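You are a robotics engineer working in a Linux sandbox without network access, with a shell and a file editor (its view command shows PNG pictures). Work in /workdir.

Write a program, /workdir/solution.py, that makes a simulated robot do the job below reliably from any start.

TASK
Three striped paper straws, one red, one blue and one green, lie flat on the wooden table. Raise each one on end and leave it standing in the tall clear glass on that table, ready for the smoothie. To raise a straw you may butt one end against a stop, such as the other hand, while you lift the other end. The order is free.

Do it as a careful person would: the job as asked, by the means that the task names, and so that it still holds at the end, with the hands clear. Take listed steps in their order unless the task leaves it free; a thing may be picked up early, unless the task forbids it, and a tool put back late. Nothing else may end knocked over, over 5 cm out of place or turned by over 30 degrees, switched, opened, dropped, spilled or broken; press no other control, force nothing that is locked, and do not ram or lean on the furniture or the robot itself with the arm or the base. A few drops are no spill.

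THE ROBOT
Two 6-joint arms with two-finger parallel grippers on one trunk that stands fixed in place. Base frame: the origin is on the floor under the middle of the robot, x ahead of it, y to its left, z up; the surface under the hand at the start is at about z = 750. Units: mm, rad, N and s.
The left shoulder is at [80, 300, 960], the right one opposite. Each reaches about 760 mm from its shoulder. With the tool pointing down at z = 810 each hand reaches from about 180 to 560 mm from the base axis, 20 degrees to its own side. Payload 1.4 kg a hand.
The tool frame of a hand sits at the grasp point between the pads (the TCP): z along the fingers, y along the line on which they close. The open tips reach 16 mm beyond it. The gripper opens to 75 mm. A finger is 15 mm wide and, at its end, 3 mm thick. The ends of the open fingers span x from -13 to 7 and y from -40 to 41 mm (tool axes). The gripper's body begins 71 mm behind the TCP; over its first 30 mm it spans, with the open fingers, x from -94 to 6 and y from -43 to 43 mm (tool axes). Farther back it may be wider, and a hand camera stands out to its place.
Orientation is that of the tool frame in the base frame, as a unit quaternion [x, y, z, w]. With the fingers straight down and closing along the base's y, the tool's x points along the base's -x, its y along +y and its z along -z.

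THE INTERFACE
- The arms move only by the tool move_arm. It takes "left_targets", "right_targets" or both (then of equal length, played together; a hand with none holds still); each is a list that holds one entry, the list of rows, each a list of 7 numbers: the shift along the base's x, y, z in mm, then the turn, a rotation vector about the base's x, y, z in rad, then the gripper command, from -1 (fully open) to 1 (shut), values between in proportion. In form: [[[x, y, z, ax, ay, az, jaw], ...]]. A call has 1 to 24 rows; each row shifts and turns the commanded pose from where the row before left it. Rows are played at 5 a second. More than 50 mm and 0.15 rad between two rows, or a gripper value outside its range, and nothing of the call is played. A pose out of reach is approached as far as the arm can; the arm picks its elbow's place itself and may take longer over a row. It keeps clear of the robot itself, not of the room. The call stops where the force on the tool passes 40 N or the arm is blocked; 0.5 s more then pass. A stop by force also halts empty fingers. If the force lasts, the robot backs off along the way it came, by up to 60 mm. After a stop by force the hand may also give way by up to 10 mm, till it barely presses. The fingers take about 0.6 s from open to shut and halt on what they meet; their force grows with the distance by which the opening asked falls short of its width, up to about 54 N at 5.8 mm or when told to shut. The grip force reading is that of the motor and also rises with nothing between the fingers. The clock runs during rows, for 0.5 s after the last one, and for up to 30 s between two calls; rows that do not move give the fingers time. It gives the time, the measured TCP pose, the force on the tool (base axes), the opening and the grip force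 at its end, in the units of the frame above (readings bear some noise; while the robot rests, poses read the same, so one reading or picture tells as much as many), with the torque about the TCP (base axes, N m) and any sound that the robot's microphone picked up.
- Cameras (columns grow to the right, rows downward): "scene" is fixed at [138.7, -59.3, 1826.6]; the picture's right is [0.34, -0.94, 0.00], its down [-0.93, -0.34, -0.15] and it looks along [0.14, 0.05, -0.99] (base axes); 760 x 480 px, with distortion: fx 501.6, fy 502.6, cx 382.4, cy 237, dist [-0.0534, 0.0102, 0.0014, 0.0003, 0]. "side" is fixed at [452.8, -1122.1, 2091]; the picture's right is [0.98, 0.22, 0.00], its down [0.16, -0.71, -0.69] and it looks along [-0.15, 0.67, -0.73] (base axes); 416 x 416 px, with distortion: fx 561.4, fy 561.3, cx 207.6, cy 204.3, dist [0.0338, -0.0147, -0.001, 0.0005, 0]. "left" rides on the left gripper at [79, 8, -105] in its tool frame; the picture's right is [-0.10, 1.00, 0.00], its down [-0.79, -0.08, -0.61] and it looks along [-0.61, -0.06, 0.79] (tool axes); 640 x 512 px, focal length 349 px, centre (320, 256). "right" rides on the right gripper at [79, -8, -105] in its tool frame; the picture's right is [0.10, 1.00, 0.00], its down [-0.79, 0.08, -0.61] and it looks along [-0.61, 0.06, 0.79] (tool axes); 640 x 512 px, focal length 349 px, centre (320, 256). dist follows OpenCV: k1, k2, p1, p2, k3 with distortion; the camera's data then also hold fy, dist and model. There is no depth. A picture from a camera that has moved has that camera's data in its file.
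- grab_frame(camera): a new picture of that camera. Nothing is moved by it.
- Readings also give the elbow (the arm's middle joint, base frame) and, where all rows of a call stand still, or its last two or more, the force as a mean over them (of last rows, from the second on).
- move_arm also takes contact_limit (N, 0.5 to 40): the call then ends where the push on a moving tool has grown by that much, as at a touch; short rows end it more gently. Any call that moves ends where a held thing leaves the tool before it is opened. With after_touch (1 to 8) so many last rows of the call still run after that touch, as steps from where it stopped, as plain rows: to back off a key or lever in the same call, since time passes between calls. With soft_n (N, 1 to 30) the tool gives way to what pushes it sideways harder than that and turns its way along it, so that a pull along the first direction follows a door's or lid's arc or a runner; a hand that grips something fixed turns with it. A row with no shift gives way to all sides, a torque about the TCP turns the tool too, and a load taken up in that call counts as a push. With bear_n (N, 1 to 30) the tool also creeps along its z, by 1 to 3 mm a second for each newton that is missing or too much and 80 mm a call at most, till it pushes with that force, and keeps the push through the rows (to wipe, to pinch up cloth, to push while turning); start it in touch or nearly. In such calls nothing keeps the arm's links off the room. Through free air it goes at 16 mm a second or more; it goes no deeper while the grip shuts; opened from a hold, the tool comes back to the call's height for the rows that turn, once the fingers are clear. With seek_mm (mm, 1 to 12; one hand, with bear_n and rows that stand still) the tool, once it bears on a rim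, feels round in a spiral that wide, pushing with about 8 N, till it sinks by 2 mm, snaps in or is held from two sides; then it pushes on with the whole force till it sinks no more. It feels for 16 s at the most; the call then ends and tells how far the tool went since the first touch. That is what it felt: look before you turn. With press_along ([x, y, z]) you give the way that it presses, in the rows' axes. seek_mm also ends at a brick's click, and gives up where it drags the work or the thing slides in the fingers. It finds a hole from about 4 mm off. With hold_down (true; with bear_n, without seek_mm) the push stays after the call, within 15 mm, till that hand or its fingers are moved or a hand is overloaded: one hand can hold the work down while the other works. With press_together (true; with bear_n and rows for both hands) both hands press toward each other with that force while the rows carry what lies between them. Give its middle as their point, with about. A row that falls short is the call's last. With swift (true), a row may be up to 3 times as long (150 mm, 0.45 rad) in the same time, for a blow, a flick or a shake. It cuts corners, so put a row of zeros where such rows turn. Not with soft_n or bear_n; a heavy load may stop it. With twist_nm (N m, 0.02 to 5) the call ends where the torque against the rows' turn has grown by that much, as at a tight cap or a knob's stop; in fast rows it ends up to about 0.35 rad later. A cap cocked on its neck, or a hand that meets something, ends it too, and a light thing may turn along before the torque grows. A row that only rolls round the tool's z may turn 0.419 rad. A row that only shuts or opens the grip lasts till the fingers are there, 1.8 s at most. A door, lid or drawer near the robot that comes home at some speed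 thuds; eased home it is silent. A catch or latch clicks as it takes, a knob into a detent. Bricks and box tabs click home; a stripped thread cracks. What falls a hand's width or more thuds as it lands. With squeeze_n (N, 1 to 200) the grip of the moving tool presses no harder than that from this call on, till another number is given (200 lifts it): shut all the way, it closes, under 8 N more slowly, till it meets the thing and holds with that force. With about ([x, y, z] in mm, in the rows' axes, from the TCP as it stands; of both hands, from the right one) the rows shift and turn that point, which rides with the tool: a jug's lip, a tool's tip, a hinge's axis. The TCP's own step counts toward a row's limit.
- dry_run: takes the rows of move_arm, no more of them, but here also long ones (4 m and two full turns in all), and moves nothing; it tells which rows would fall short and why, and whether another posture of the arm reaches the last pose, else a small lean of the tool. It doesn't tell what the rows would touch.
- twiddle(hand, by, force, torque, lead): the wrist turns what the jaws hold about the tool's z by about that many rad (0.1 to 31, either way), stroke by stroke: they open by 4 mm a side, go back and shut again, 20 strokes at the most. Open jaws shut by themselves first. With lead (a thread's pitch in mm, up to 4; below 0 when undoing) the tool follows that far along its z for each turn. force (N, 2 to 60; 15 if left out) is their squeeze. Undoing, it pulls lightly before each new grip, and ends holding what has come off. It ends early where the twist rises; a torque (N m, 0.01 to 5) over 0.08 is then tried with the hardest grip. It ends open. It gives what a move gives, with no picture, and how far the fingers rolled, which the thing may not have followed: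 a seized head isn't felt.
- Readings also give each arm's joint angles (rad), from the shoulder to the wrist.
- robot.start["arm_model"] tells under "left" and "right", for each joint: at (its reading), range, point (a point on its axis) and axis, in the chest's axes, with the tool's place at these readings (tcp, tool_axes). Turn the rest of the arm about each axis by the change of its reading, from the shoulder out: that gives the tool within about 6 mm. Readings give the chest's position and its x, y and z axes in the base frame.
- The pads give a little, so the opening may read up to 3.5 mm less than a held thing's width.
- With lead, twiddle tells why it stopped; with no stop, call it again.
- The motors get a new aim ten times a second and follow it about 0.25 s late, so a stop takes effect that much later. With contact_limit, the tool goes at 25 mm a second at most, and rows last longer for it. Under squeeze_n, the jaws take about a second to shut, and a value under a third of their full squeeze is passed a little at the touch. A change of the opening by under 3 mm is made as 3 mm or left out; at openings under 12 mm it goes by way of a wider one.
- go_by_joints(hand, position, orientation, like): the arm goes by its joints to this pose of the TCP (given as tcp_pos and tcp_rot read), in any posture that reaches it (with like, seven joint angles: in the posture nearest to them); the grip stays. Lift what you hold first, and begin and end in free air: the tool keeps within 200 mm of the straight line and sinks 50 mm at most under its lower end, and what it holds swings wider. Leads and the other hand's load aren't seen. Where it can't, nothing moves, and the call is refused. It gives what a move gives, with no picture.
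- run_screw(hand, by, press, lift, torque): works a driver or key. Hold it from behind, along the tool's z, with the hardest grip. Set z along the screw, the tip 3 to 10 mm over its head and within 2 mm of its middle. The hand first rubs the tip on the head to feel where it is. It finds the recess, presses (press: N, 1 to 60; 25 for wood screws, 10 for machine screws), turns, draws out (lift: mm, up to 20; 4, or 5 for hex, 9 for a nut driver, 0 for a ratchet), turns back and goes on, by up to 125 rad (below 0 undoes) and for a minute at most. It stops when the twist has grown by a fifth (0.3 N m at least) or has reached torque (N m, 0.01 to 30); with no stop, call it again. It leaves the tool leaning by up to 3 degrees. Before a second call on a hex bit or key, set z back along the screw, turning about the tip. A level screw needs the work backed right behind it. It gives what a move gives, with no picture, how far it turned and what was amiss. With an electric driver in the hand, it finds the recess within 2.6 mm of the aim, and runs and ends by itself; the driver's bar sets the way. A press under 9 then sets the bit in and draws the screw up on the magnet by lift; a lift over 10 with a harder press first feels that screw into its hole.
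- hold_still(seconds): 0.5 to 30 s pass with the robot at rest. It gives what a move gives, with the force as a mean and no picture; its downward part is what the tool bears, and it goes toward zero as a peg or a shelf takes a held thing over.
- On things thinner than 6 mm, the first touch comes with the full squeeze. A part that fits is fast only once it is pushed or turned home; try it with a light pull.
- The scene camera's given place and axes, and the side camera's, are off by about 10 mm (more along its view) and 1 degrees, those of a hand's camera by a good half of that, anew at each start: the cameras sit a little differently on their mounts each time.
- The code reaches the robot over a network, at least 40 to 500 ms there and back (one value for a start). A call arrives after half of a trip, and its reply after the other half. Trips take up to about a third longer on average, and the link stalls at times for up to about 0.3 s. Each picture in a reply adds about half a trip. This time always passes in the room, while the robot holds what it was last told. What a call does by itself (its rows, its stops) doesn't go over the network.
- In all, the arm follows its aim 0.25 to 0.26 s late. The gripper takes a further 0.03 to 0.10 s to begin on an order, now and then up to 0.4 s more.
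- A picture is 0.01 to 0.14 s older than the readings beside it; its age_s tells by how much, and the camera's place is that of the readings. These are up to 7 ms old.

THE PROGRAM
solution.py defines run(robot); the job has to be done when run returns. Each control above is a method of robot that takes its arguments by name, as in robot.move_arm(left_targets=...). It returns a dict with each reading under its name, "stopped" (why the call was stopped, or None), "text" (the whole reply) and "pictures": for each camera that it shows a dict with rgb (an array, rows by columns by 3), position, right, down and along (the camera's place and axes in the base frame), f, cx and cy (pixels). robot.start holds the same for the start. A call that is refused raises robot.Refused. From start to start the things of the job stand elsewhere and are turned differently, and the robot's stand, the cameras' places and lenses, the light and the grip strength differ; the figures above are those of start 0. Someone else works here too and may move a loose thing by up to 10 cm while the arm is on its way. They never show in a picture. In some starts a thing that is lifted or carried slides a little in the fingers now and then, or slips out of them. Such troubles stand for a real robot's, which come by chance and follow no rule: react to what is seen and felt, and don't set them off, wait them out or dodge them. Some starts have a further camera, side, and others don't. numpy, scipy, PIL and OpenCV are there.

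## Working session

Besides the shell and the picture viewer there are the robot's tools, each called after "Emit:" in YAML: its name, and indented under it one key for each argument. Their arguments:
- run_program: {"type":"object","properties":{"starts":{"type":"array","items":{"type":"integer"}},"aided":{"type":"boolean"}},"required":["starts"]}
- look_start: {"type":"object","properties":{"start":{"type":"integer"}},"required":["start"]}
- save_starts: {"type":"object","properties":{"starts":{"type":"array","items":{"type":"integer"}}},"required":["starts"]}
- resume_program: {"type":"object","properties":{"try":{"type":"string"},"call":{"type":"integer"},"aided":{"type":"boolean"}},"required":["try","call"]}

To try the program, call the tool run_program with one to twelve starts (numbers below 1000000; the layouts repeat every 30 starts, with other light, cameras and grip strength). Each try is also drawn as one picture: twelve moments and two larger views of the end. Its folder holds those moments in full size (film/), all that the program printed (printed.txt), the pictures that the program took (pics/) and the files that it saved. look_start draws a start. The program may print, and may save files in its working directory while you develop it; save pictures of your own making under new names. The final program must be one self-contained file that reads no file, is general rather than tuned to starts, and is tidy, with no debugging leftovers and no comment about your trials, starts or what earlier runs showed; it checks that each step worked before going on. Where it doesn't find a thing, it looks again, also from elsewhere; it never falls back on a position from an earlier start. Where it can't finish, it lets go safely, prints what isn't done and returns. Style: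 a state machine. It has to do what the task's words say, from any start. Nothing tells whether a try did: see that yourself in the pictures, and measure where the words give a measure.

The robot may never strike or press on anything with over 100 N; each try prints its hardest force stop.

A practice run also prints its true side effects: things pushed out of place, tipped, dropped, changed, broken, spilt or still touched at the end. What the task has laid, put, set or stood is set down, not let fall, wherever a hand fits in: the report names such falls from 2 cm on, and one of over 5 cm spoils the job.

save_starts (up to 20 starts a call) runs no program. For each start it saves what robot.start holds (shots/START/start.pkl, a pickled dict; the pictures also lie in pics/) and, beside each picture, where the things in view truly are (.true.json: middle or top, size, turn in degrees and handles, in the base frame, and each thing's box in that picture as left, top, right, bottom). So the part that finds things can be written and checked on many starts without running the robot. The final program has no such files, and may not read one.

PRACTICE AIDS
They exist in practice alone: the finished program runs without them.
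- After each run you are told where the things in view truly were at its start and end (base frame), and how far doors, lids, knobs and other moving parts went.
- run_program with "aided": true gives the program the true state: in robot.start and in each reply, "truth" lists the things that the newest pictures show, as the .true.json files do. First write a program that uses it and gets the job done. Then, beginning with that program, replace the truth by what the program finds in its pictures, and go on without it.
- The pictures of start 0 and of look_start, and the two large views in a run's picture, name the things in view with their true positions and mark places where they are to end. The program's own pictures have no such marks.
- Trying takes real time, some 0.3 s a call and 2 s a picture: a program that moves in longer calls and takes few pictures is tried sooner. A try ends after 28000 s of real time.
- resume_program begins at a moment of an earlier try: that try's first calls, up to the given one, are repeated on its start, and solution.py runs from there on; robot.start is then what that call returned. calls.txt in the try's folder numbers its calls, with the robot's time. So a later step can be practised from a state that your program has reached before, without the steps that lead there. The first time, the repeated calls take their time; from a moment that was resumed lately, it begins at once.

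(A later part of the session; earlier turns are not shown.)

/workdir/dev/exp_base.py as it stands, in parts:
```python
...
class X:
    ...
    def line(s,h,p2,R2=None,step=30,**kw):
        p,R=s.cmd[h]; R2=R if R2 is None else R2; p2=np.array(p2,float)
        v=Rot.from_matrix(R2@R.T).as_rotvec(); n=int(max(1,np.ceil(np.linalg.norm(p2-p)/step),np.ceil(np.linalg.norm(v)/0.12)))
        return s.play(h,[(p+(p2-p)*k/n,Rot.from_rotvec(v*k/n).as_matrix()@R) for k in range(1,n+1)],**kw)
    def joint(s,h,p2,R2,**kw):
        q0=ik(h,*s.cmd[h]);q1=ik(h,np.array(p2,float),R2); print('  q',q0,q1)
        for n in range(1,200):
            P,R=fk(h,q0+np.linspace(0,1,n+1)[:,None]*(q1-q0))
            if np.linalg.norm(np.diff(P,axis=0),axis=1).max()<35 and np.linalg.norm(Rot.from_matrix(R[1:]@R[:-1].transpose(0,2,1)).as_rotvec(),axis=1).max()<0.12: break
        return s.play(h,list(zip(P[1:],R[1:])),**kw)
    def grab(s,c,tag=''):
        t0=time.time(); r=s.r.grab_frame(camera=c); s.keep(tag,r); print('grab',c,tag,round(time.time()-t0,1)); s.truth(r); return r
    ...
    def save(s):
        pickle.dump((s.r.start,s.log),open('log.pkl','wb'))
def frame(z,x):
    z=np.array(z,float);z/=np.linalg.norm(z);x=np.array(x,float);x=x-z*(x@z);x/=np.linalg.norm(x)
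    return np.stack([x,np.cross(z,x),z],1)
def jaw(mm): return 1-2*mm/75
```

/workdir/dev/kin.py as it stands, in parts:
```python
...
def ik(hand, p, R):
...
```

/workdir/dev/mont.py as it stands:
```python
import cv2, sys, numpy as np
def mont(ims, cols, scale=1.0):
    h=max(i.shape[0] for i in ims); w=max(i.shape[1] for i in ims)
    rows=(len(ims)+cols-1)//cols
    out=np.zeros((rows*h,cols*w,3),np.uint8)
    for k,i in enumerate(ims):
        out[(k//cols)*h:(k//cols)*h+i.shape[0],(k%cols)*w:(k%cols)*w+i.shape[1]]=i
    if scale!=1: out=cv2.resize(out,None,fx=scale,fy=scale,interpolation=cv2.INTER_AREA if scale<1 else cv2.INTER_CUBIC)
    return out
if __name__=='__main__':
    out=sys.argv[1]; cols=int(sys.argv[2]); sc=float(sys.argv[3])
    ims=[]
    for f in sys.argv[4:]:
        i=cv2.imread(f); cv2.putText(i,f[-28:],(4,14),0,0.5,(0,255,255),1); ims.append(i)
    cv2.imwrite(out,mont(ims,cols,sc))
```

Emit:
run_program:
  starts: [0]
  aided: true

```text
start 0: the program ran to its end; ended at 23 s after 24 calls; force stops 0; side effects: glass of straws straw1 is still touched; picture: runs/003_start0/film.png
truly, at the start (base frame, mm): paper straw middle [279.0, -253.0, 753.0], turned -16.0 degrees; tall glass middle [415.0, 127.0, 825.0], turned -74.0 degrees; paper straw middle [319.0, 209.0, 753.0], turned 171.0 degrees; paper straw middle [208.0, -60.0, 753.0], turned 86.0 degrees; banana middle [609.0, 300.0, 769.0], turned 90.0 degrees
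truly, at the end (base frame, mm): paper straw middle [409.0, 125.0, 1035.0], turned 105.0 degrees; tall glass middle [415.0, 127.0, 825.0], turned -74.0 degrees; paper straw middle [319.0, 209.0, 753.0], turned 171.0 degrees; paper straw middle [208.0, -60.0, 753.0], turned 86.0 degrees; banana middle [609.0, 300.0, 769.0], turned 90.0 degrees
, [-0.0001, 0.0001, 1.0]]
grab right  0.5
       paper straw [277.0, -260.0, 753.0] -13.0 24 [749.0, 757.0]
       tall glass [415.0, 127.0, 825.0] -74.0 0 [750.0, 900.0]
       paper straw [319.0, 209.0, 753.0] 171.0 0 [750.0, 756.0]
       paper straw [208.0, -60.0, 753.0] 86.0 0 [750.0, 756.0]
       banana [609.0, 300.0, 769.0] 90.0 0 [750.0, 788.0]
lift right t 16.1 pos [ 356.2 -277.5  808.2] err [-3.07 -1.48 -4.8 ] [-0.42  1.1   0.24] F [2.1, -0.7, -3.7] open 4.8 12.5 stop None [] 0.8
grab right  0.7
       paper straw [271.0, -259.0, 797.0] -13.0 24 [791.0, 804.0]
       tall glass [415.0, 127.0, 825.0] -74.0 0 [750.0, 900.0]
       paper straw [319.0, 209.0, 753.0] 171.0 0 [750.0, 756.0]
       paper straw [208.0, -60.0, 753.0] 86.0 0 [750.0, 756.0]
       banana [609.0, 300.0, 769.0] 90.0 0 [750.0, 788.0]
grab scene  0.7
       paper straw [271.0, -259.0, 798.0] -13.0 24 [791.0, 804.0]
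       tall glass [415.0, 127.0, 825.0] -74.0 0 [750.0, 900.0]
       paper straw [319.0, 209.0, 753.0] 171.0 0 [750.0, 756.0]
       paper straw [208.0, -60.0, 753.0] 86.0 0 [750.0, 756.0]
       banana [609.0, 300.0, 769.0] 90.0 0 [750.0, 788.0]
lift right t 18.2 pos [ 357.7 -278.1  947.8] err [-1.57 -2.08 -5.2 ] [-0.44  0.99  0.13] F [0.3, 0.4, -2.1] open 4.8 12.3 stop None [] 0.8
  q [0.03 0.27 1.62 1.25 0.   0.31] [ 0.88  0.14  1.9  -0.46 -0.   -0.  ]
raise right t 22.3 pos [ 407.7  118.1 1116.3] err [ 1.01  1.1  -5.7 ] [-0.63  0.96 -0.03] F [2.6, 3.9, 1.8] open 4.8 12.7 stop None [] 1.7
grab right  0.7
       paper straw [409.0, 125.0, 1035.0] 105.0 89 [937.0, 1134.0]
       tall glass [415.0, 127.0, 825.0] -74.0 0 [750.0, 900.0]
       paper straw [319.0, 209.0, 753.0] 171.0 0 [750.0, 756.0]
       paper straw [208.0, -60.0, 753.0] 86.0 0 [750.0, 756.0]
       banana [609.0, 300.0, 769.0] 90.0 0 [750.0, 788.0]
grab scene  0.6
       paper straw [409.0, 125.0, 1035.0] 105.0 89 [937.0, 1134.0]
       tall glass [415.0, 127.0, 825.0] -74.0 0 [750.0, 900.0]
       paper straw [319.0, 209.0, 753.0] 171.0 0 [750.0, 756.0]
       paper straw [208.0, -60.0, 753.0] 86.0 0 [750.0, 756.0]
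       banana [609.0, 300.0, 769.0] 90.0 0 [750.0, 788.0]
grab side  0.4
       paper straw [409.0, 125.0, 1035.0] 105.0 89 [937.0, 1134.0]
       tall glass [415.0, 127.0, 825.0] -74.0 0 [750.0, 900.0]
       paper straw [319.0, 209.0, 753.0] 171.0 0 [750.0, 756.0]
       paper straw [208.0, -60.0, 753.0] 86.0 0 [750.0, 756.0]
       banana [609.0, 300.0, 769.0] 90.0 0 [750.0, 788.0]
```

```bash
cd /workdir; ls runs/003_start0 runs/003_start0/*/; grep -v "^       [tb]" runs/003_start0/printed.txt | cut -c1-260 | head -120; cat runs/003_start0/calls.txt | cut -c1-150 | head
```

```text
runs/003_start0:
calls.txt
film
film.png
log.pkl
pics
printed.txt
solution.py

runs/003_start0/film/:
00_0s.png
01_5s.png
02_5s.png
03_11s.png
04_16s.png
05_16s.png
06_16s.png
07_16s.png
08_22s.png
09_23s.png
10_23s.png
11_23s.png

runs/003_start0/pics/:
000_left.json
000_left.png
000_right.json
000_right.png
000_scene.json
000_scene.png
000_side.json
000_side.png
002_right.json
002_right.png
004_right.json
004_right.png
016_right.json
016_right.png
018_right.json
018_right.png
021_right.json
021_right.png
022_scene.json
022_scene.png
026_right.json
026_right.png
027_scene.json
027_scene.png
028_side.json
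028_side.png
dict_keys(['stopped', 'text', 'time_s', 'left_tcp_pos', 'left_tcp_rot', 'left_ft_force', 'left_torque', 'left_opening', 'left_finger_force', 'left_joint angles', 'left_elbow', 'right_tcp_pos', 'right_tcp_rot', 'right_ft_force', 'right_torque', 'right_opening',
[{'name': 'paper straw', 'centre': [279.0, -253.0, 753.0], 'size': [197.0, 6.0, 6.0], 'yaw': -16.0, 'tilt': 0, 'foot_top_z': [750.0, 756.0]}, {'name': 'tall glass', 'centre': [415.0, 127.0, 825.0], 'size': [64.0, 62.0, 150.0], 'yaw': -74.0, 'tilt': 0, 'foot_to
  q [-0.    0.47  1.63  1.05 -0.01 -0.  ] [0.03 0.41 1.94 0.79 0.   0.31]
above right t 1.2 pos [ 358.6 -277.8  831. ] err [-0.67 -1.78 -2.  ] [-0.15  0.6  -0.1 ] F [3.2, -1.3, 0.1] open 29.9 0.0 stop None [] 0.4
time_s: 1.2
left_tcp_pos: [397.8, 300.9, 885.4]
left_tcp_rot: [-0.001, 1.0, -0.004, 0.003]
left_ft_force: [-0.9, 0.4, 0.0]
left_torque: [0.02, -0.02, -0.02]
left_opening: 75.0
left_finger_force: 0.0
left_joint angles: [-0.005, 0.464, 0.0, 1.628, 1.044, 1.564, -0.005]
left_elbow: [198.0, 300.9, 1196.2]
right_tcp_pos: [358.6, -277.8, 831.0]
right_tcp_rot: [0.14, 0.99, -0.002, -0.005]
right_ft_force: [3.2, -1.3, 0.1]
right_torque: [-0.03, 0.05, 0.07]
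right_opening: 29.9
right_finger_force: 0.0
right_joint angles: [0.031, 0.419, 0.0, 1.934, 0.798, 1.574, 0.311]
right_elbow: [187.0, -295.9, 1200.9]
right joints allow a turn about the tool's z of: [1.745, -2.443]
chest position: [-0.1, 0.1, 960.0]
chest axes: [[1.0, 0.0, 0.0], [0.0, 1.0, 0.0], [0.0, 0.0, 1.0]]
dict_keys(['stopped', 'text', 'time_s', 'left_tcp_pos', 'left_tcp_rot', 'left_ft_force', 'left_torque', 'left_opening', 'left_finger_force', 'left_joint angles', 'left_elbow', 'right_tcp_pos', 'right_tcp_rot', 'right_ft_force', 'right_torque', 'right_opening',
grab right  0.4
       paper straw [279.0, -253.0, 753.0] -16.0 0 [750.0, 756.0]
       paper straw [319.0, 209.0, 753.0] 171.0 0 [750.0, 756.0]
       paper straw [208.0, -60.0, 753.0] 86.0 0 [750.0, 756.0]
taken
dict_keys(['stopped', 'text', 'taken', 'truth', 'pictures'])
lower right t 2.5 pos [ 360.6 -277.4  792.4] err [ 1.33 -1.38  4.4 ] [-0.16 -0.32  0.02] F [0.0, -1.0, 1.6] open 29.9 0.0 stop None [] 0.3
grab right  0.4
       paper straw [279.0, -253.0, 753.0] -16.0 0 [750.0, 756.0]
       paper straw [319.0, 209.0, 753.0] 171.0 0 [750.0, 756.0]
       paper straw [208.0, -60.0, 753.0] 86.0 0 [750.0, 756.0]
still right t 3.6 pos [ 360.6 -277.5  792.1] err [ 1.33 -1.48  4.1 ] [-0.16 -0.32  0.02] F [-0.2, -0.6, 1.7] open 29.9 0.0 stop None [] 0.2
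z28 right t 4.5 pos [ 360.8 -277.2  784.4] err [ 1.53 -1.18  3.4 ] [-0.16 -0.32  0.02] F [-0.5, -0.9, 2.6] open 29.9 0.0 stop None [] 0.2
z24 right t 5.4 pos [ 360.9 -277.3  780.8] err [ 1.63 -1.28  3.8 ] [-0.05 -0.34 -0.1 ] F [-0.2, -1.9, 1.5] open 29.9 0.0 stop None [] 0.2
z20 right t 6.2 pos [ 361.6 -277.4  777. ] err [ 2.33 -1.38  4.  ] [-0.05 -0.34 -0.1 ] F [0.5, 0.1, 1.9] open 29.9 0.0 stop None [] 0.4
z16 right t 7.1 pos [ 361.7 -277.3  773.2] err [ 2.43 -1.28  4.2 ] [-0.05 -0.34 -0.1 ] F [-0.4, -0.6, 1.4] open 29.9 0.0 stop None [] 0.3
z12 right t 8.0 pos [ 362.4 -277.7  769.5] err [ 3.13 -1.68  4.5 ] [-0.18 -0.44 -0.1 ] F [0.7, 0.3, 2.9] open 29.9 0.0 stop None [] 0.2
z8 right t 8.8 pos [ 361.8 -277.4  765.6] err [ 2.53 -1.38  4.6 ] [-0.18 -0.44 -0.1 ] F [0.3, -1.2, 3.2] open 29.9 0.3 stop None [] 0.2
z4 right t 9.7 pos [ 361.8 -277.3  765.6] err [ 2.53 -1.28  8.6 ] [-0.18 -0.44 -0.1 ] F [-1.5, 0.1, 5.8] open 29.9 0.2 stop None [] 0.2
z0 right t 10.6 pos [ 361.8 -277.3  765.5] err [ 2.53 -1.28 12.5 ] [-0.05 -0.34 -0.1 ] F [-2.9, -0.5, 9.2] open 29.9 0.5 stop None [] 0.3
grab right  0.7
       paper straw [279.0, -253.0, 753.0] -16.0 0 [750.0, 756.0]
       paper straw [319.0, 209.0, 753.0] 171.0 0 [750.0, 756.0]
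       paper straw [208.0, -60.0, 753.0] 86.0 0 [750.0, 756.0]
close right t 14.0 pos [ 362.5 -278.   765.4] err [ 3.23 -1.98 12.4 ] [-0.42 -0.52  0.13] F [-1.7, -0.6, 8.4] open 4.8 11.9 stop None [] 1.0
time_s: 14.0
left_tcp_pos: [397.8, 300.9, 885.4]
left_tcp_rot: [-0.001, 1.0, -0.004, 0.003]
left_ft_force: [0.5, 0.1, -0.7]
left_mean force: [-0.13, -0.02, -0.01]
left_torque: [0.0, -0.02, -0.01]
left_opening: 75.0
left_finger_force: 0.0
left_joint angles: [-0.005, 0.464, 0.0, 1.628, 1.044, 1.564, -0.005]
left_elbow: [198.0, 300.9, 1196.2]
right_tcp_pos: [362.5, -278.0, 765.4]
right_tcp_rot: [0.138, 0.99, -0.003, 0.005]
right_ft_force: [-1.7, -0.6, 8.4]
right_mean force: [-1.27, -0.88, 8.41]
right_torque: [-0.1, 0.01, 0.01]
right_opening: 4.8
right_finger_force: 11.9
right_joint angles: [0.031, 0.571, 0.0, 2.014, 0.55, 1.578, 0.311]
right_elbow: [221.9, -295.0, 1181.9]
right joints allow a turn about the tool's z of: [1.745, -2.443]
chest position: [-0.2, 0.2, 960.0]
chest axes: [[1.0, 0.0, 0.0001], [0.0, 1.0, -0.0001], [-0.0001, 0.0001, 1.0]]
grab right  0.5
       paper straw [277.0, -260.0, 753.0] -13.0 24 [749.0, 757.0]
       paper straw [319.0, 209.0, 753.0] 171.0 0 [750.0, 756.0]
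       paper straw [208.0, -60.0, 753.0] 86.0 0 [750.0, 756.0]
lift right t 16.1 pos [ 356.2 -277.5  808.2] err [-3.07 -1.48 -4.8 ] [-0.42  1.1   0.24] F [2.1, -0.7, -3.7] open 4.8 12.5 stop None [] 0.8
grab right  0.7
       paper straw [271.0, -259.0, 797.0] -13.0 24 [791.0, 804.0]
       paper straw [319.0, 209.0, 753.0] 171.0 0 [750.0, 756.0]
       paper straw [208.0, -60.0, 753.0] 86.0 0 [750.0, 756.0]
grab scene  0.7
       paper straw [271.0, -259.0, 798.0] -13.0 24 [791.0, 804.0]
       paper straw [319.0, 209.0, 753.0] 171.0 0 [750.0, 756.0]
       paper straw [208.0, -60.0, 753.0] 86.0 0 [750.0, 756.0]
lift right t 18.2 pos [ 357.7 -278.1  947.8] err [-1.57 -2.08 -5.2 ] [-0.44  0.99  0.13] F [0.3, 0.4, -2.1] open 4.8 12.3 stop None [] 0.8
  q [0.03 0.27 1.62 1.25 0.   0.31] [ 0.88  0.14  1.9  -0.46 -0.   -0.  ]
raise right t 22.3 pos [ 407.7  118.1 1116.3] err [ 1.01  1.1  -5.7 ] [-0.63  0.96 -0.03] F [2.6, 3.9, 1.8] open 4.8 12.7 stop None [] 1.7
grab right  0.7
       paper straw [409.0, 125.0, 1035.0] 105.0 89 [937.0, 1134.0]
       paper straw [319.0, 209.0, 753.0] 171.0 0 [750.0, 756.0]
       paper straw [208.0, -60.0, 753.0] 86.0 0 [750.0, 756.0]
grab scene  0.6
       paper straw [409.0, 125.0, 1035.0] 105.0 89 [937.0, 1134.0]
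       paper straw [319.0, 209.0, 753.0] 171.0 0 [750.0, 756.0]
       paper straw [208.0, -60.0, 753.0] 86.0 0 [750.0, 756.0]
grab side  0.4
       paper straw [409.0, 125.0, 1035.0] 105.0 89 [937.0, 1134.0]
       paper straw [319.0, 209.0, 753.0] 171.0 0 [750.0, 756.0]
       paper straw [208.0, -60.0, 753.0] 86.0 0 [750.0, 756.0]
1 1.2 s move_arm
2 1.4 s grab_frame
3 2.5 s move_arm
4 2.7 s grab_frame
5 3.6 s move_arm
6 4.5 s move_arm
7 5.4 s move_arm
8 6.2 s move_arm
9 7.1 s move_arm
10 8.0 s move_arm
```

View /workdir/runs/003_start0/film.png

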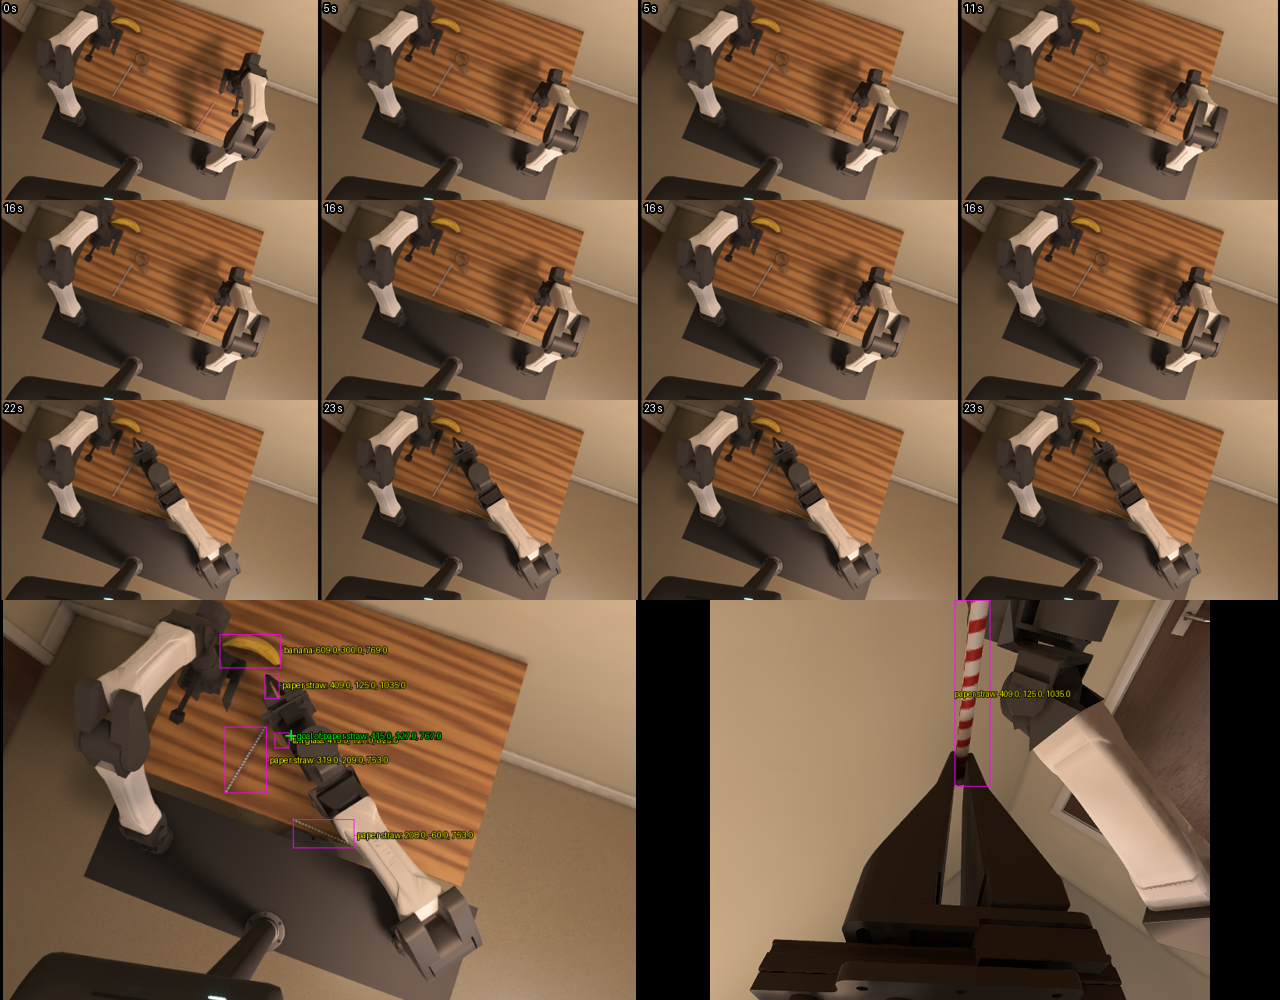

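```bash
cd /workdir; python3 dev/mont.py v/a.png 3 1 runs/003_start0/pics/{002,004,016,018,021}_right.png runs/003_start0/pics/028_side.png
```

```text
(no output)
```

View /workdir/v/a.png

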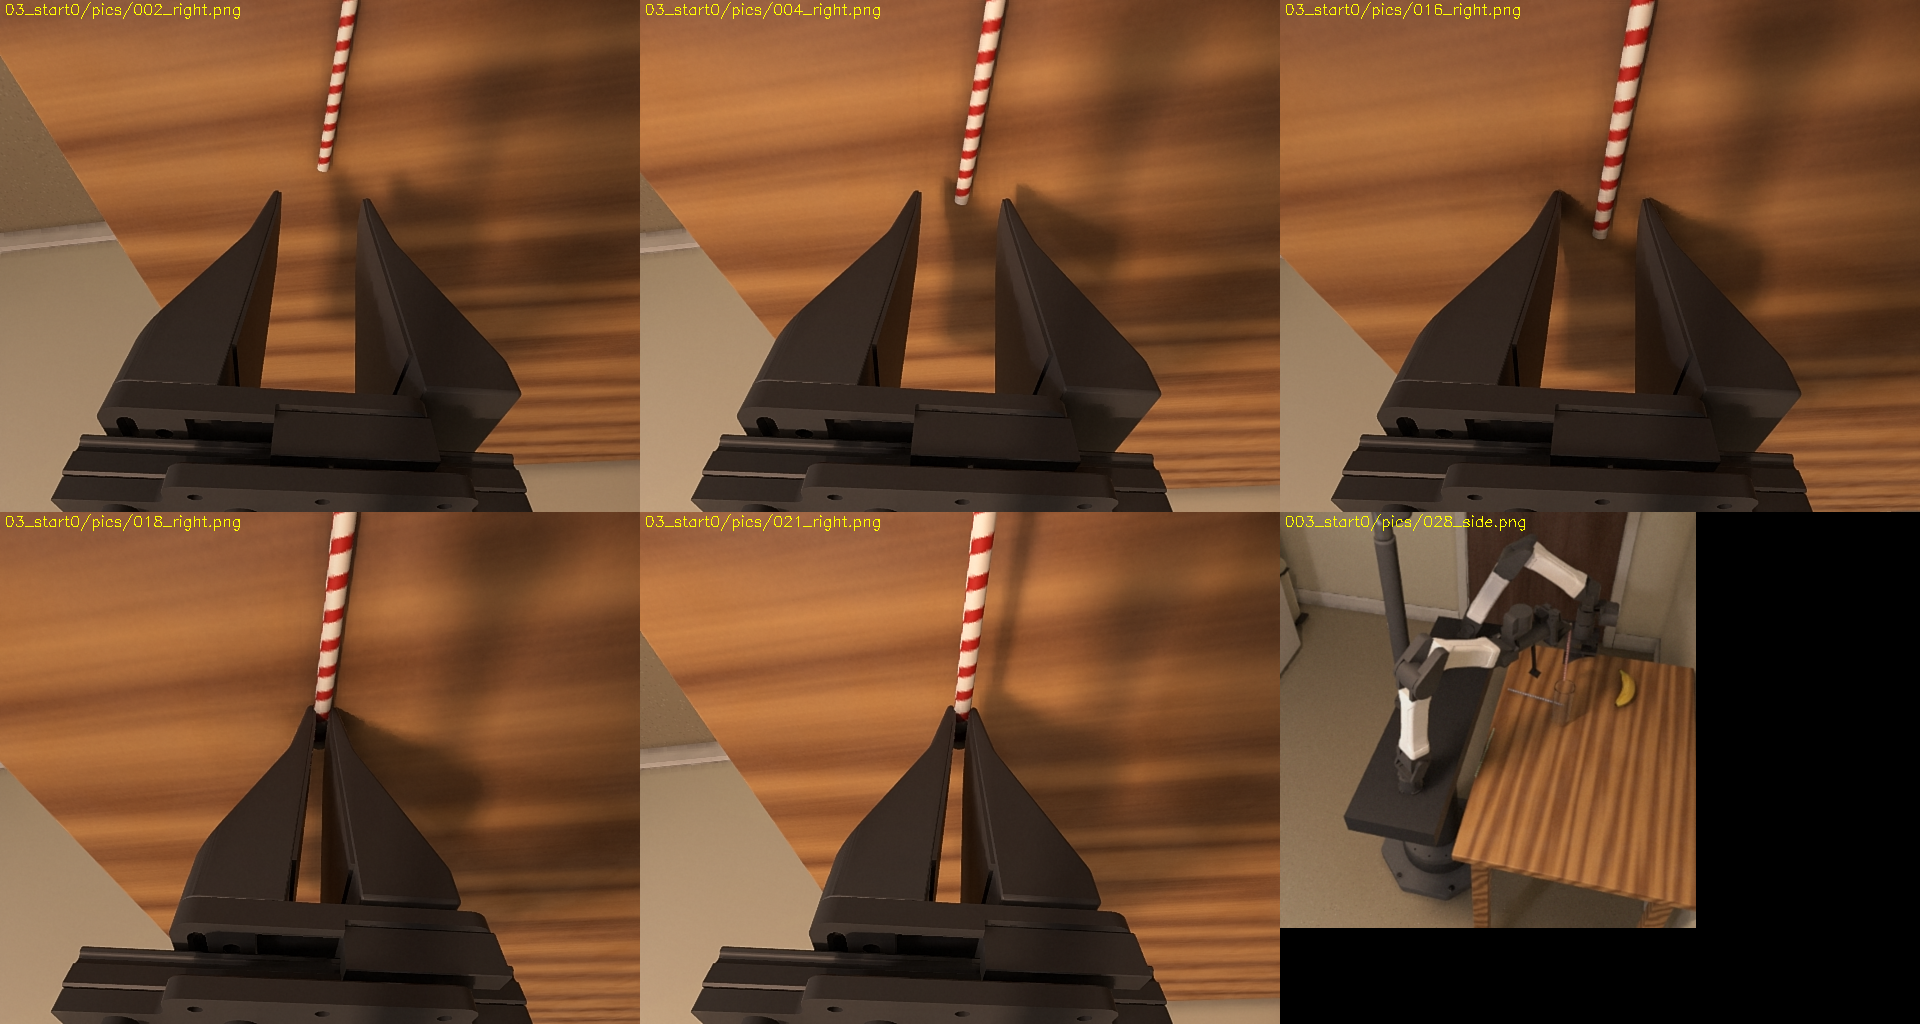

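```bash
cd /workdir; cat >> dev/exp_base.py <<'E'
def observer(target,az,el,dist,off=20):
    az,el,off=np.radians([az,el,off])
    v=-np.array([np.cos(az)*np.cos(el),np.sin(az)*np.cos(el),np.sin(el)])
    cam=np.array(target)-v*dist
    e=el+off; z=-np.array([np.cos(az)*np.cos(e),np.sin(az)*np.cos(e),np.sin(e)])
    R=frame(z,[0,0,-1])
    return cam-R@np.array([79,0,-105.]),R
E
cat > dev/exp2.py <<'E'
def run(robot):
    x=X(robot); x.jaw['right']=1
    try:
        gl=np.array([415,127,900.])
        u=np.array([415-60,127+300,0.]);u/=np.linalg.norm(u)
        x.cmd['right']=(gl+[0,0,182+40]+13*-u,frame(u,[0,0,-1]))
        x.line('left',[380,380,1000])
        for az,el,dist in [(110,15,320),(110,25,320),(110,35,320),(110,50,340),(80,30,400),(110,30,300)]:
            x.joint('left',*observer(gl,az,el,dist),tag='obs'); x.grab('left')
        p=x.cmd['right'][0]
        for dz in (40,100,150,170,176,182,188):
            x.line('right',p-[0,0,dz],step=10,tag='down%d'%dz); x.grab('left')
        x.line('right',x.cmd['right'][0],jaw=jaw(20),tag='open'); x.grab('left')
        x.line('right',x.cmd['right'][0]-u*40+[0,0,20],step=10,tag='back'); x.grab('left')
        x.line('right',x.cmd['right'][0]-u*80+[0,0,60],step=20,tag='back'); x.grab('left'); x.grab('scene')
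        x.joint('left',*observer(x.cmd['right'][0],135,0,260),tag='obs'); x.grab('left')
    finally:
        x.save()
E
cat dev/kin.py dev/exp_base.py dev/exp2.py > solution.py
python3 -c "
exec(open('solution.py').read())
for az,el,dist in [(110,15,320),(110,25,320),(110,35,320),(110,50,340),(80,30,400),(110,30,300)]:
    p,R=observer([415,127,900.],az,el,dist); print(p,ik('left',p,R))
p,R=observer([330,25,1020.],100,0,300); print(p,ik('left',p,R))
p,R=observer([330,25,1020.],135,0,260); print(p,ik('left',p,R))
"
```

```text
[354.2  294.05 987.31] [ 0.37  0.02  1.91  1.23 -0.96  1.6 ]
[ 360.31  277.27 1016.85] [ 0.21 -0.02  1.77  1.25 -0.78  1.38]
[ 368.08  255.92 1042.85] [ 0.04  0.02  1.58  1.33 -0.58  1.2 ]
[ 377.93  228.86 1088.81] [-0.18  0.23  1.1   1.63 -0.3   1.02]
[ 452.92  342.08 1070.35] [ 0.27   nan   nan   nan -0.62  2.13]
[ 369.92  250.85 1020.35] [ 0.07 -0.01  1.72  1.2  -0.67  1.21]
[ 299.73  196.66 1058.32] [ 0.16 -0.21  1.97  1.35 -1.22  1.54]
[ 235.03  119.97 1058.32] [-0.82 -0.99  2.49  0.42  0.03 -0.01]
```

```bash
cd /workdir; sed -i 's/\[(110,15,320),(110,25,320),(110,35,320),(110,50,340),(80,30,400),(110,30,300)\]/[(110,15,320),(110,25,320),(110,35,320),(110,44,340),(100,30,400),(110,30,320)]/; s/x.joint(.left.,\*observer(x.cmd\[.right.\]\[0\],135,0,260),tag=.obs.); x.grab(.left.)/x.joint("left",*observer(x.cmd["right"][0]-u*50,110,5,330),tag="obs"); x.grab("left")/' dev/exp2.py; cat dev/kin.py dev/exp_base.py dev/exp2.py > solution.py
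python3 -c "
exec(open('solution.py').read())
for az,el,dist in [(110,44,340),(100,30,400)]:
    p,R=observer([415,127,900.],az,el,dist); print(p,ik('left',p,R))
p,R=observer([298,-14,1014.],110,5,330); print(p,ik('left',p,R))
p,R=observer([298,-14,1014.],90,5,330); print(p,ik('left',p,R))
"; tail -5 dev/exp2.py
```

```text
[ 371.38  246.85 1076.44] [-0.07  0.13  1.3   1.52 -0.41  1.11]
[ 377.08  342.08 1070.35] [ 0.36  0.31  1.15  1.84 -0.68  1.81]
[ 229.53  174.12 1069.98] [-0.01 -0.74  2.21  1.02 -1.01  0.84]
[ 298.    186.2  1069.98] [ 0.08 -0.07  1.77  1.61 -1.13  1.75]
        x.line('right',x.cmd['right'][0]-u*40+[0,0,20],step=10,tag='back'); x.grab('left')
        x.line('right',x.cmd['right'][0]-u*80+[0,0,60],step=20,tag='back'); x.grab('left'); x.grab('scene')
        x.joint("left",*observer(x.cmd["right"][0]-u*50,110,5,330),tag="obs"); x.grab("left")
    finally:
        x.save()
```

```bash
cd /workdir; sed -i 's/(110,44,340),(100,30,400),/(110,43,330),(118,30,400),/' dev/exp2.py; cat dev/kin.py dev/exp_base.py dev/exp2.py > solution.py; python3 -c "
exec(open('solution.py').read())
p,R=observer([415,127,900.],118,30,400); print(p,ik('left',p,R))"
```

```text
[ 312.47  319.84 1070.35] [ 0.37 -0.13  1.62  1.54 -0.69  1.42]
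```

Emit:
resume_program:
  try: "003_start0"
  call: 24
  aided: true

```text
start 0: the program ran to its end; ended at 54 s after 36 calls; force stops 0; side effects: none; picture: runs/004_start0/film.png
truly, at the start (base frame, mm): paper straw middle [279.0, -253.0, 753.0], turned -16.0 degrees; tall glass middle [415.0, 127.0, 825.0], turned -74.0 degrees; paper straw middle [319.0, 209.0, 753.0], turned 171.0 degrees; paper straw middle [208.0, -60.0, 753.0], turned 86.0 degrees; banana middle [609.0, 300.0, 769.0], turned 90.0 degrees
truly, at the end (base frame, mm): paper straw middle [402.0, 138.0, 861.0], turned 123.0 degrees; tall glass middle [415.0, 127.0, 825.0], turned -74.0 degrees; paper straw middle [319.0, 209.0, 753.0], turned 171.0 degrees; paper straw middle [208.0, -60.0, 753.0], turned 86.0 degrees
w [410.0, 126.0, 862.0] 122.0 90 [764.0, 961.0]
       tall glass [415.0, 127.0, 825.0] -74.0 0 [750.0, 900.0]
       paper straw [319.0, 209.0, 753.0] 171.0 0 [750.0, 756.0]
       paper straw [208.0, -60.0, 753.0] 86.0 0 [750.0, 756.0]
       banana [609.0, 300.0, 769.0] 90.0 0 [750.0, 788.0]
open right t 47.2 pos [406.7 119.1 941.3] err [0.01 2.1  7.3 ] [ 0.61 -0.16 -0.07] F [-1.4, 1.1, 1.3] open 19.7 0.0 stop None [] 0.6
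grab left  0.5
       paper straw [408.0, 129.0, 862.0] 122.0 91 [764.0, 960.0]
       tall glass [415.0, 127.0, 825.0] -74.0 0 [750.0, 900.0]
       paper straw [319.0, 209.0, 753.0] 171.0 0 [750.0, 756.0]
       paper straw [208.0, -60.0, 753.0] 86.0 0 [750.0, 756.0]
       banana [609.0, 300.0, 769.0] 90.0 0 [750.0, 788.0]
back right t 49.1 pos [381.7  87.7 951. ] err [ 0.58  1.45 -3.  ] [-0.2   0.62  0.04] F [2.8, 3.0, -1.5] open 19.7 0.1 stop None [] 0.7
grab left  0.5
       paper straw [402.0, 138.0, 861.0] 123.0 91 [764.0, 957.0]
       tall glass [415.0, 127.0, 825.0] -74.0 0 [750.0, 900.0]
       paper straw [319.0, 209.0, 753.0] 171.0 0 [750.0, 756.0]
       paper straw [208.0, -60.0, 753.0] 86.0 0 [750.0, 756.0]
       banana [609.0, 300.0, 769.0] 90.0 0 [750.0, 788.0]
back right t 51.0 pos [ 331.6   27.1 1017.3] err [1.63 2.37 3.3 ] [ 0.58 -0.09  0.12] F [3.3, 4.4, -0.8] open 19.7 0.0 stop None [] 0.6
grab left  0.7
       paper straw [402.0, 138.0, 861.0] 123.0 91 [764.0, 957.0]
       tall glass [415.0, 127.0, 825.0] -74.0 0 [750.0, 900.0]
       paper straw [319.0, 209.0, 753.0] 171.0 0 [750.0, 756.0]
       paper straw [208.0, -60.0, 753.0] 86.0 0 [750.0, 756.0]
       banana [609.0, 300.0, 769.0] 90.0 0 [750.0, 788.0]
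grab scene  0.8
       paper straw [402.0, 138.0, 861.0] 123.0 91 [764.0, 957.0]
       tall glass [415.0, 127.0, 825.0] -74.0 0 [750.0, 900.0]
       paper straw [319.0, 209.0, 753.0] 171.0 0 [750.0, 756.0]
       paper straw [208.0, -60.0, 753.0] 86.0 0 [750.0, 756.0]
       banana [609.0, 300.0, 769.0] 90.0 0 [750.0, 788.0]
  q [ 0.13 -0.01  1.68  1.29 -0.68  1.29] [-0.01 -0.74  2.21  1.02 -1.01  0.84]
obs left t 53.4 pos [ 230.7  176.2 1069.6] err [ 1.16  1.8  -0.38] [ 0.53 -0.31  0.44] F [2.4, 2.3, 3.0] open 75.0 0.1 stop None [] 0.6
grab left  0.4
       paper straw [402.0, 138.0, 861.0] 123.0 91 [764.0, 957.0]
       tall glass [415.0, 127.0, 825.0] -74.0 0 [750.0, 900.0]
       paper straw [319.0, 209.0, 753.0] 171.0 0 [750.0, 756.0]
       paper straw [208.0, -60.0, 753.0] 86.0 0 [750.0, 756.0]
```

```bash
cd /workdir; grep -v "^       [tb]\|319.0, 209\|208.0, -60\|^grab" runs/004_start0/printed.txt | cut -c1-200; ls runs/004_start0/pics/*.png | tr '\n' ' '; python3 dev/mont.py v/a.png 3 1 $(ls runs/004_start0/pics/*_left.png | tail -17 | sed -n '1,5p;8p;13p;16p;17p')
```

```text
 left t 24.7 pos [379.  379.5 996.5] err [-1.  -0.5 -3.5] [0.11 0.57 0.11] F [-2.8, -1.6, -3.1] open 75.0 0.1 stop None [] 0.7
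  q [ 0.22  0.4   1.27  1.47 -0.01  0.22] [ 0.37  0.02  1.91  1.23 -0.96  1.6 ]
obs left t 28.2 pos [353.7 295.  985.6] err [-0.5   0.95 -1.71] [ 0.32  0.46 -0.01] F [5.0, 2.9, 1.6] open 75.0 0.0 stop None [] 1.5
       paper straw [409.0, 125.0, 1035.0] 105.0 89 [937.0, 1134.0]
  q [ 0.37  0.02  1.91  1.23 -0.96  1.6 ] [ 0.21 -0.02  1.77  1.25 -0.78  1.38]
obs left t 29.5 pos [ 360.   277.4 1013. ] err [-0.31  0.13 -3.85] [-0.51  0.43 -0.03] F [-2.8, -0.9, -4.3] open 75.0 0.0 stop None [] 0.5
       paper straw [409.0, 125.0, 1035.0] 105.0 89 [937.0, 1134.0]
  q [ 0.21 -0.02  1.77  1.25 -0.78  1.38] [ 0.04  0.02  1.58  1.33 -0.58  1.2 ]
obs left t 30.9 pos [ 367.   256.1 1042.5] err [-1.08  0.18 -0.35] [-0.62 -0.47  0.26] F [-0.4, 1.5, -0.2] open 75.0 0.0 stop None [] 0.6
       paper straw [409.0, 125.0, 1036.0] 105.0 89 [937.0, 1134.0]
  q [ 0.04  0.02  1.58  1.33 -0.58  1.2 ] [-0.08  0.11  1.36  1.47 -0.43  1.1 ]
obs left t 32.2 pos [ 372.5  243.2 1067.5] err [-0.33  0.35  0.13] [-0.3  -0.62 -0.01] F [-5.3, 0.4, -4.4] open 75.0 0.0 stop None [] 0.5
       paper straw [409.0, 125.0, 1036.0] 105.0 89 [937.0, 1134.0]
  q [-0.08  0.11  1.36  1.47 -0.43  1.1 ] [ 0.37 -0.13  1.62  1.54 -0.69  1.42]
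obs left t 34.0 pos [ 314.9  319.5 1069. ] err [ 2.43 -0.34 -1.35] [ 0.73 -0.02 -0.05] F [0.3, -2.2, -0.5] open 75.0 0.0 stop None [] 0.8
       paper straw [408.0, 125.0, 1036.0] 105.0 89 [937.0, 1134.0]
  q [ 0.37 -0.13  1.62  1.54 -0.69  1.42] [ 0.13 -0.01  1.68  1.29 -0.68  1.29]
obs left t 35.5 pos [ 364.2  268.2 1034.2] err [0.2  1.07 3.85] [ 0.09 -0.91  0.1 ] F [-0.7, 0.9, 1.8] open 75.0 0.1 stop None [] 0.7
       paper straw [408.0, 125.0, 1036.0] 105.0 89 [937.0, 1134.0]
down40 right t 37.2 pos [ 405.6  116.5 1087.8] err [-1.09 -0.5   5.8 ] [ 0.29  0.14 -0.03] F [-0.8, -1.0, 1.2] open 4.8 11.9 stop None [] 0.7
       paper straw [408.0, 124.0, 1008.0] 118.0 90 [909.0, 1106.0]
down100 right t 39.3 pos [ 406.5  117.8 1027.8] err [-0.19  0.8   5.8 ] [ 0.33  0.06 -0.07] F [0.9, 0.2, 3.0] open 4.8 12.0 stop None [] 0.9
       paper straw [409.0, 125.0, 948.0] 120.0 90 [850.0, 1046.0]
down150 right t 41.2 pos [406.6 118.8 978.2] err [-0.09  1.8   6.2 ] [0.22 0.1  0.04] F [0.0, 0.2, 3.4] open 4.8 12.7 stop None [] 0.7
       paper straw [409.0, 126.0, 898.0] 120.0 90 [800.0, 997.0]
down170 right t 42.6 pos [406.4 119.2 958.2] err [-0.29  2.2   6.2 ] [ 0.33  0.06 -0.07] F [-0.3, 0.3, 3.9] open 4.8 12.3 stop None [] 0.5
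       paper straw [409.0, 126.0, 879.0] 120.0 90 [780.0, 977.0]
down176 right t 43.7 pos [406.1 119.4 951.9] err [-0.59  2.4   5.9 ] [ 0.33  0.06 -0.07] F [0.9, 2.1, 2.2] open 4.8 11.9 stop None [] 0.4
       paper straw [409.0, 126.0, 872.0] 120.0 90 [774.0, 971.0]
down182 right t 44.8 pos [406.9 119.4 945.6] err [0.21 2.4  5.6 ] [0.22 0.1  0.04] F [1.8, 1.8, 1.6] open 4.8 12.2 stop None [] 0.4
       paper straw [410.0, 125.0, 865.0] 118.0 90 [767.0, 964.0]
down188 right t 45.9 pos [406.9 119.2 941.9] err [0.21 2.2  7.9 ] [ 0.61 -0.16 -0.07] F [0.4, 1.2, 2.2] open 4.8 12.5 stop None [] 0.9
       paper straw [410.0, 126.0, 862.0] 122.0 90 [764.0, 961.0]
open right t 47.2 pos [406.7 119.1 941.3] err [0.01 2.1  7.3 ] [ 0.61 -0.16 -0.07] F [-1.4, 1.1, 1.3] open 19.7 0.0 stop None [] 0.6
       paper straw [408.0, 129.0, 862.0] 122.0 91 [764.0, 960.0]
back right t 49.1 pos [381.7  87.7 951. ] err [ 0.58  1.45 -3.  ] [-0.2   0.62  0.04] F [2.8, 3.0, -1.5] open 19.7 0.1 stop None [] 0.7
       paper straw [402.0, 138.0, 861.0] 123.0 91 [764.0, 957.0]
back right t 51.0 pos [ 331.6   27.1 1017.3] err [1.63 2.37 3.3 ] [ 0.58 -0.09  0.12] F [3.3, 4.4, -0.8] open 19.7 0.0 stop None [] 0.6
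       paper straw [402.0, 138.0, 861.0] 123.0 91 [764.0, 957.0]
       paper straw [402.0, 138.0, 861.0] 123.0 91 [764.0, 957.0]
  q [ 0.13 -0.01  1.68  1.29 -0.68  1.29] [-0.01 -0.74  2.21  1.02 -1.01  0.84]
obs left t 53.4 pos [ 230.7  176.2 1069.6] err [ 1.16  1.8  -0.38] [ 0.53 -0.31  0.44] F [2.4, 2.3, 3.0] open 75.0 0.1 stop None [] 0.6
       paper straw [402.0, 138.0, 861.0] 123.0 91 [764.0, 957.0]
runs/004_start0/pics/029_side.png runs/004_start0/pics/033_left.png runs/004_start0/pics/035_left.png runs/004_start0/pics/037_left.png runs/004_start0/pics/039_left.png runs/004_start0/pics/042_left.png runs/004_start0/pics/044_left.png runs/004_start0/pics/046_left.png runs/004_start0/pics/049_left.png runs/004_start0/pics/051_left.png runs/004_start0/pics/053_left.png runs/004_start0/pics/055_left.png runs/004_start0/pics/058_left.png runs/004_start0/pics/060_left.png runs/004_start0/pics/062_left.png runs/004_start0/pics/064_left.png runs/004_start0/pics/067_left.png runs/004_start0/pics/068_scene.png runs/004_start0/pics/070_left.png 
```

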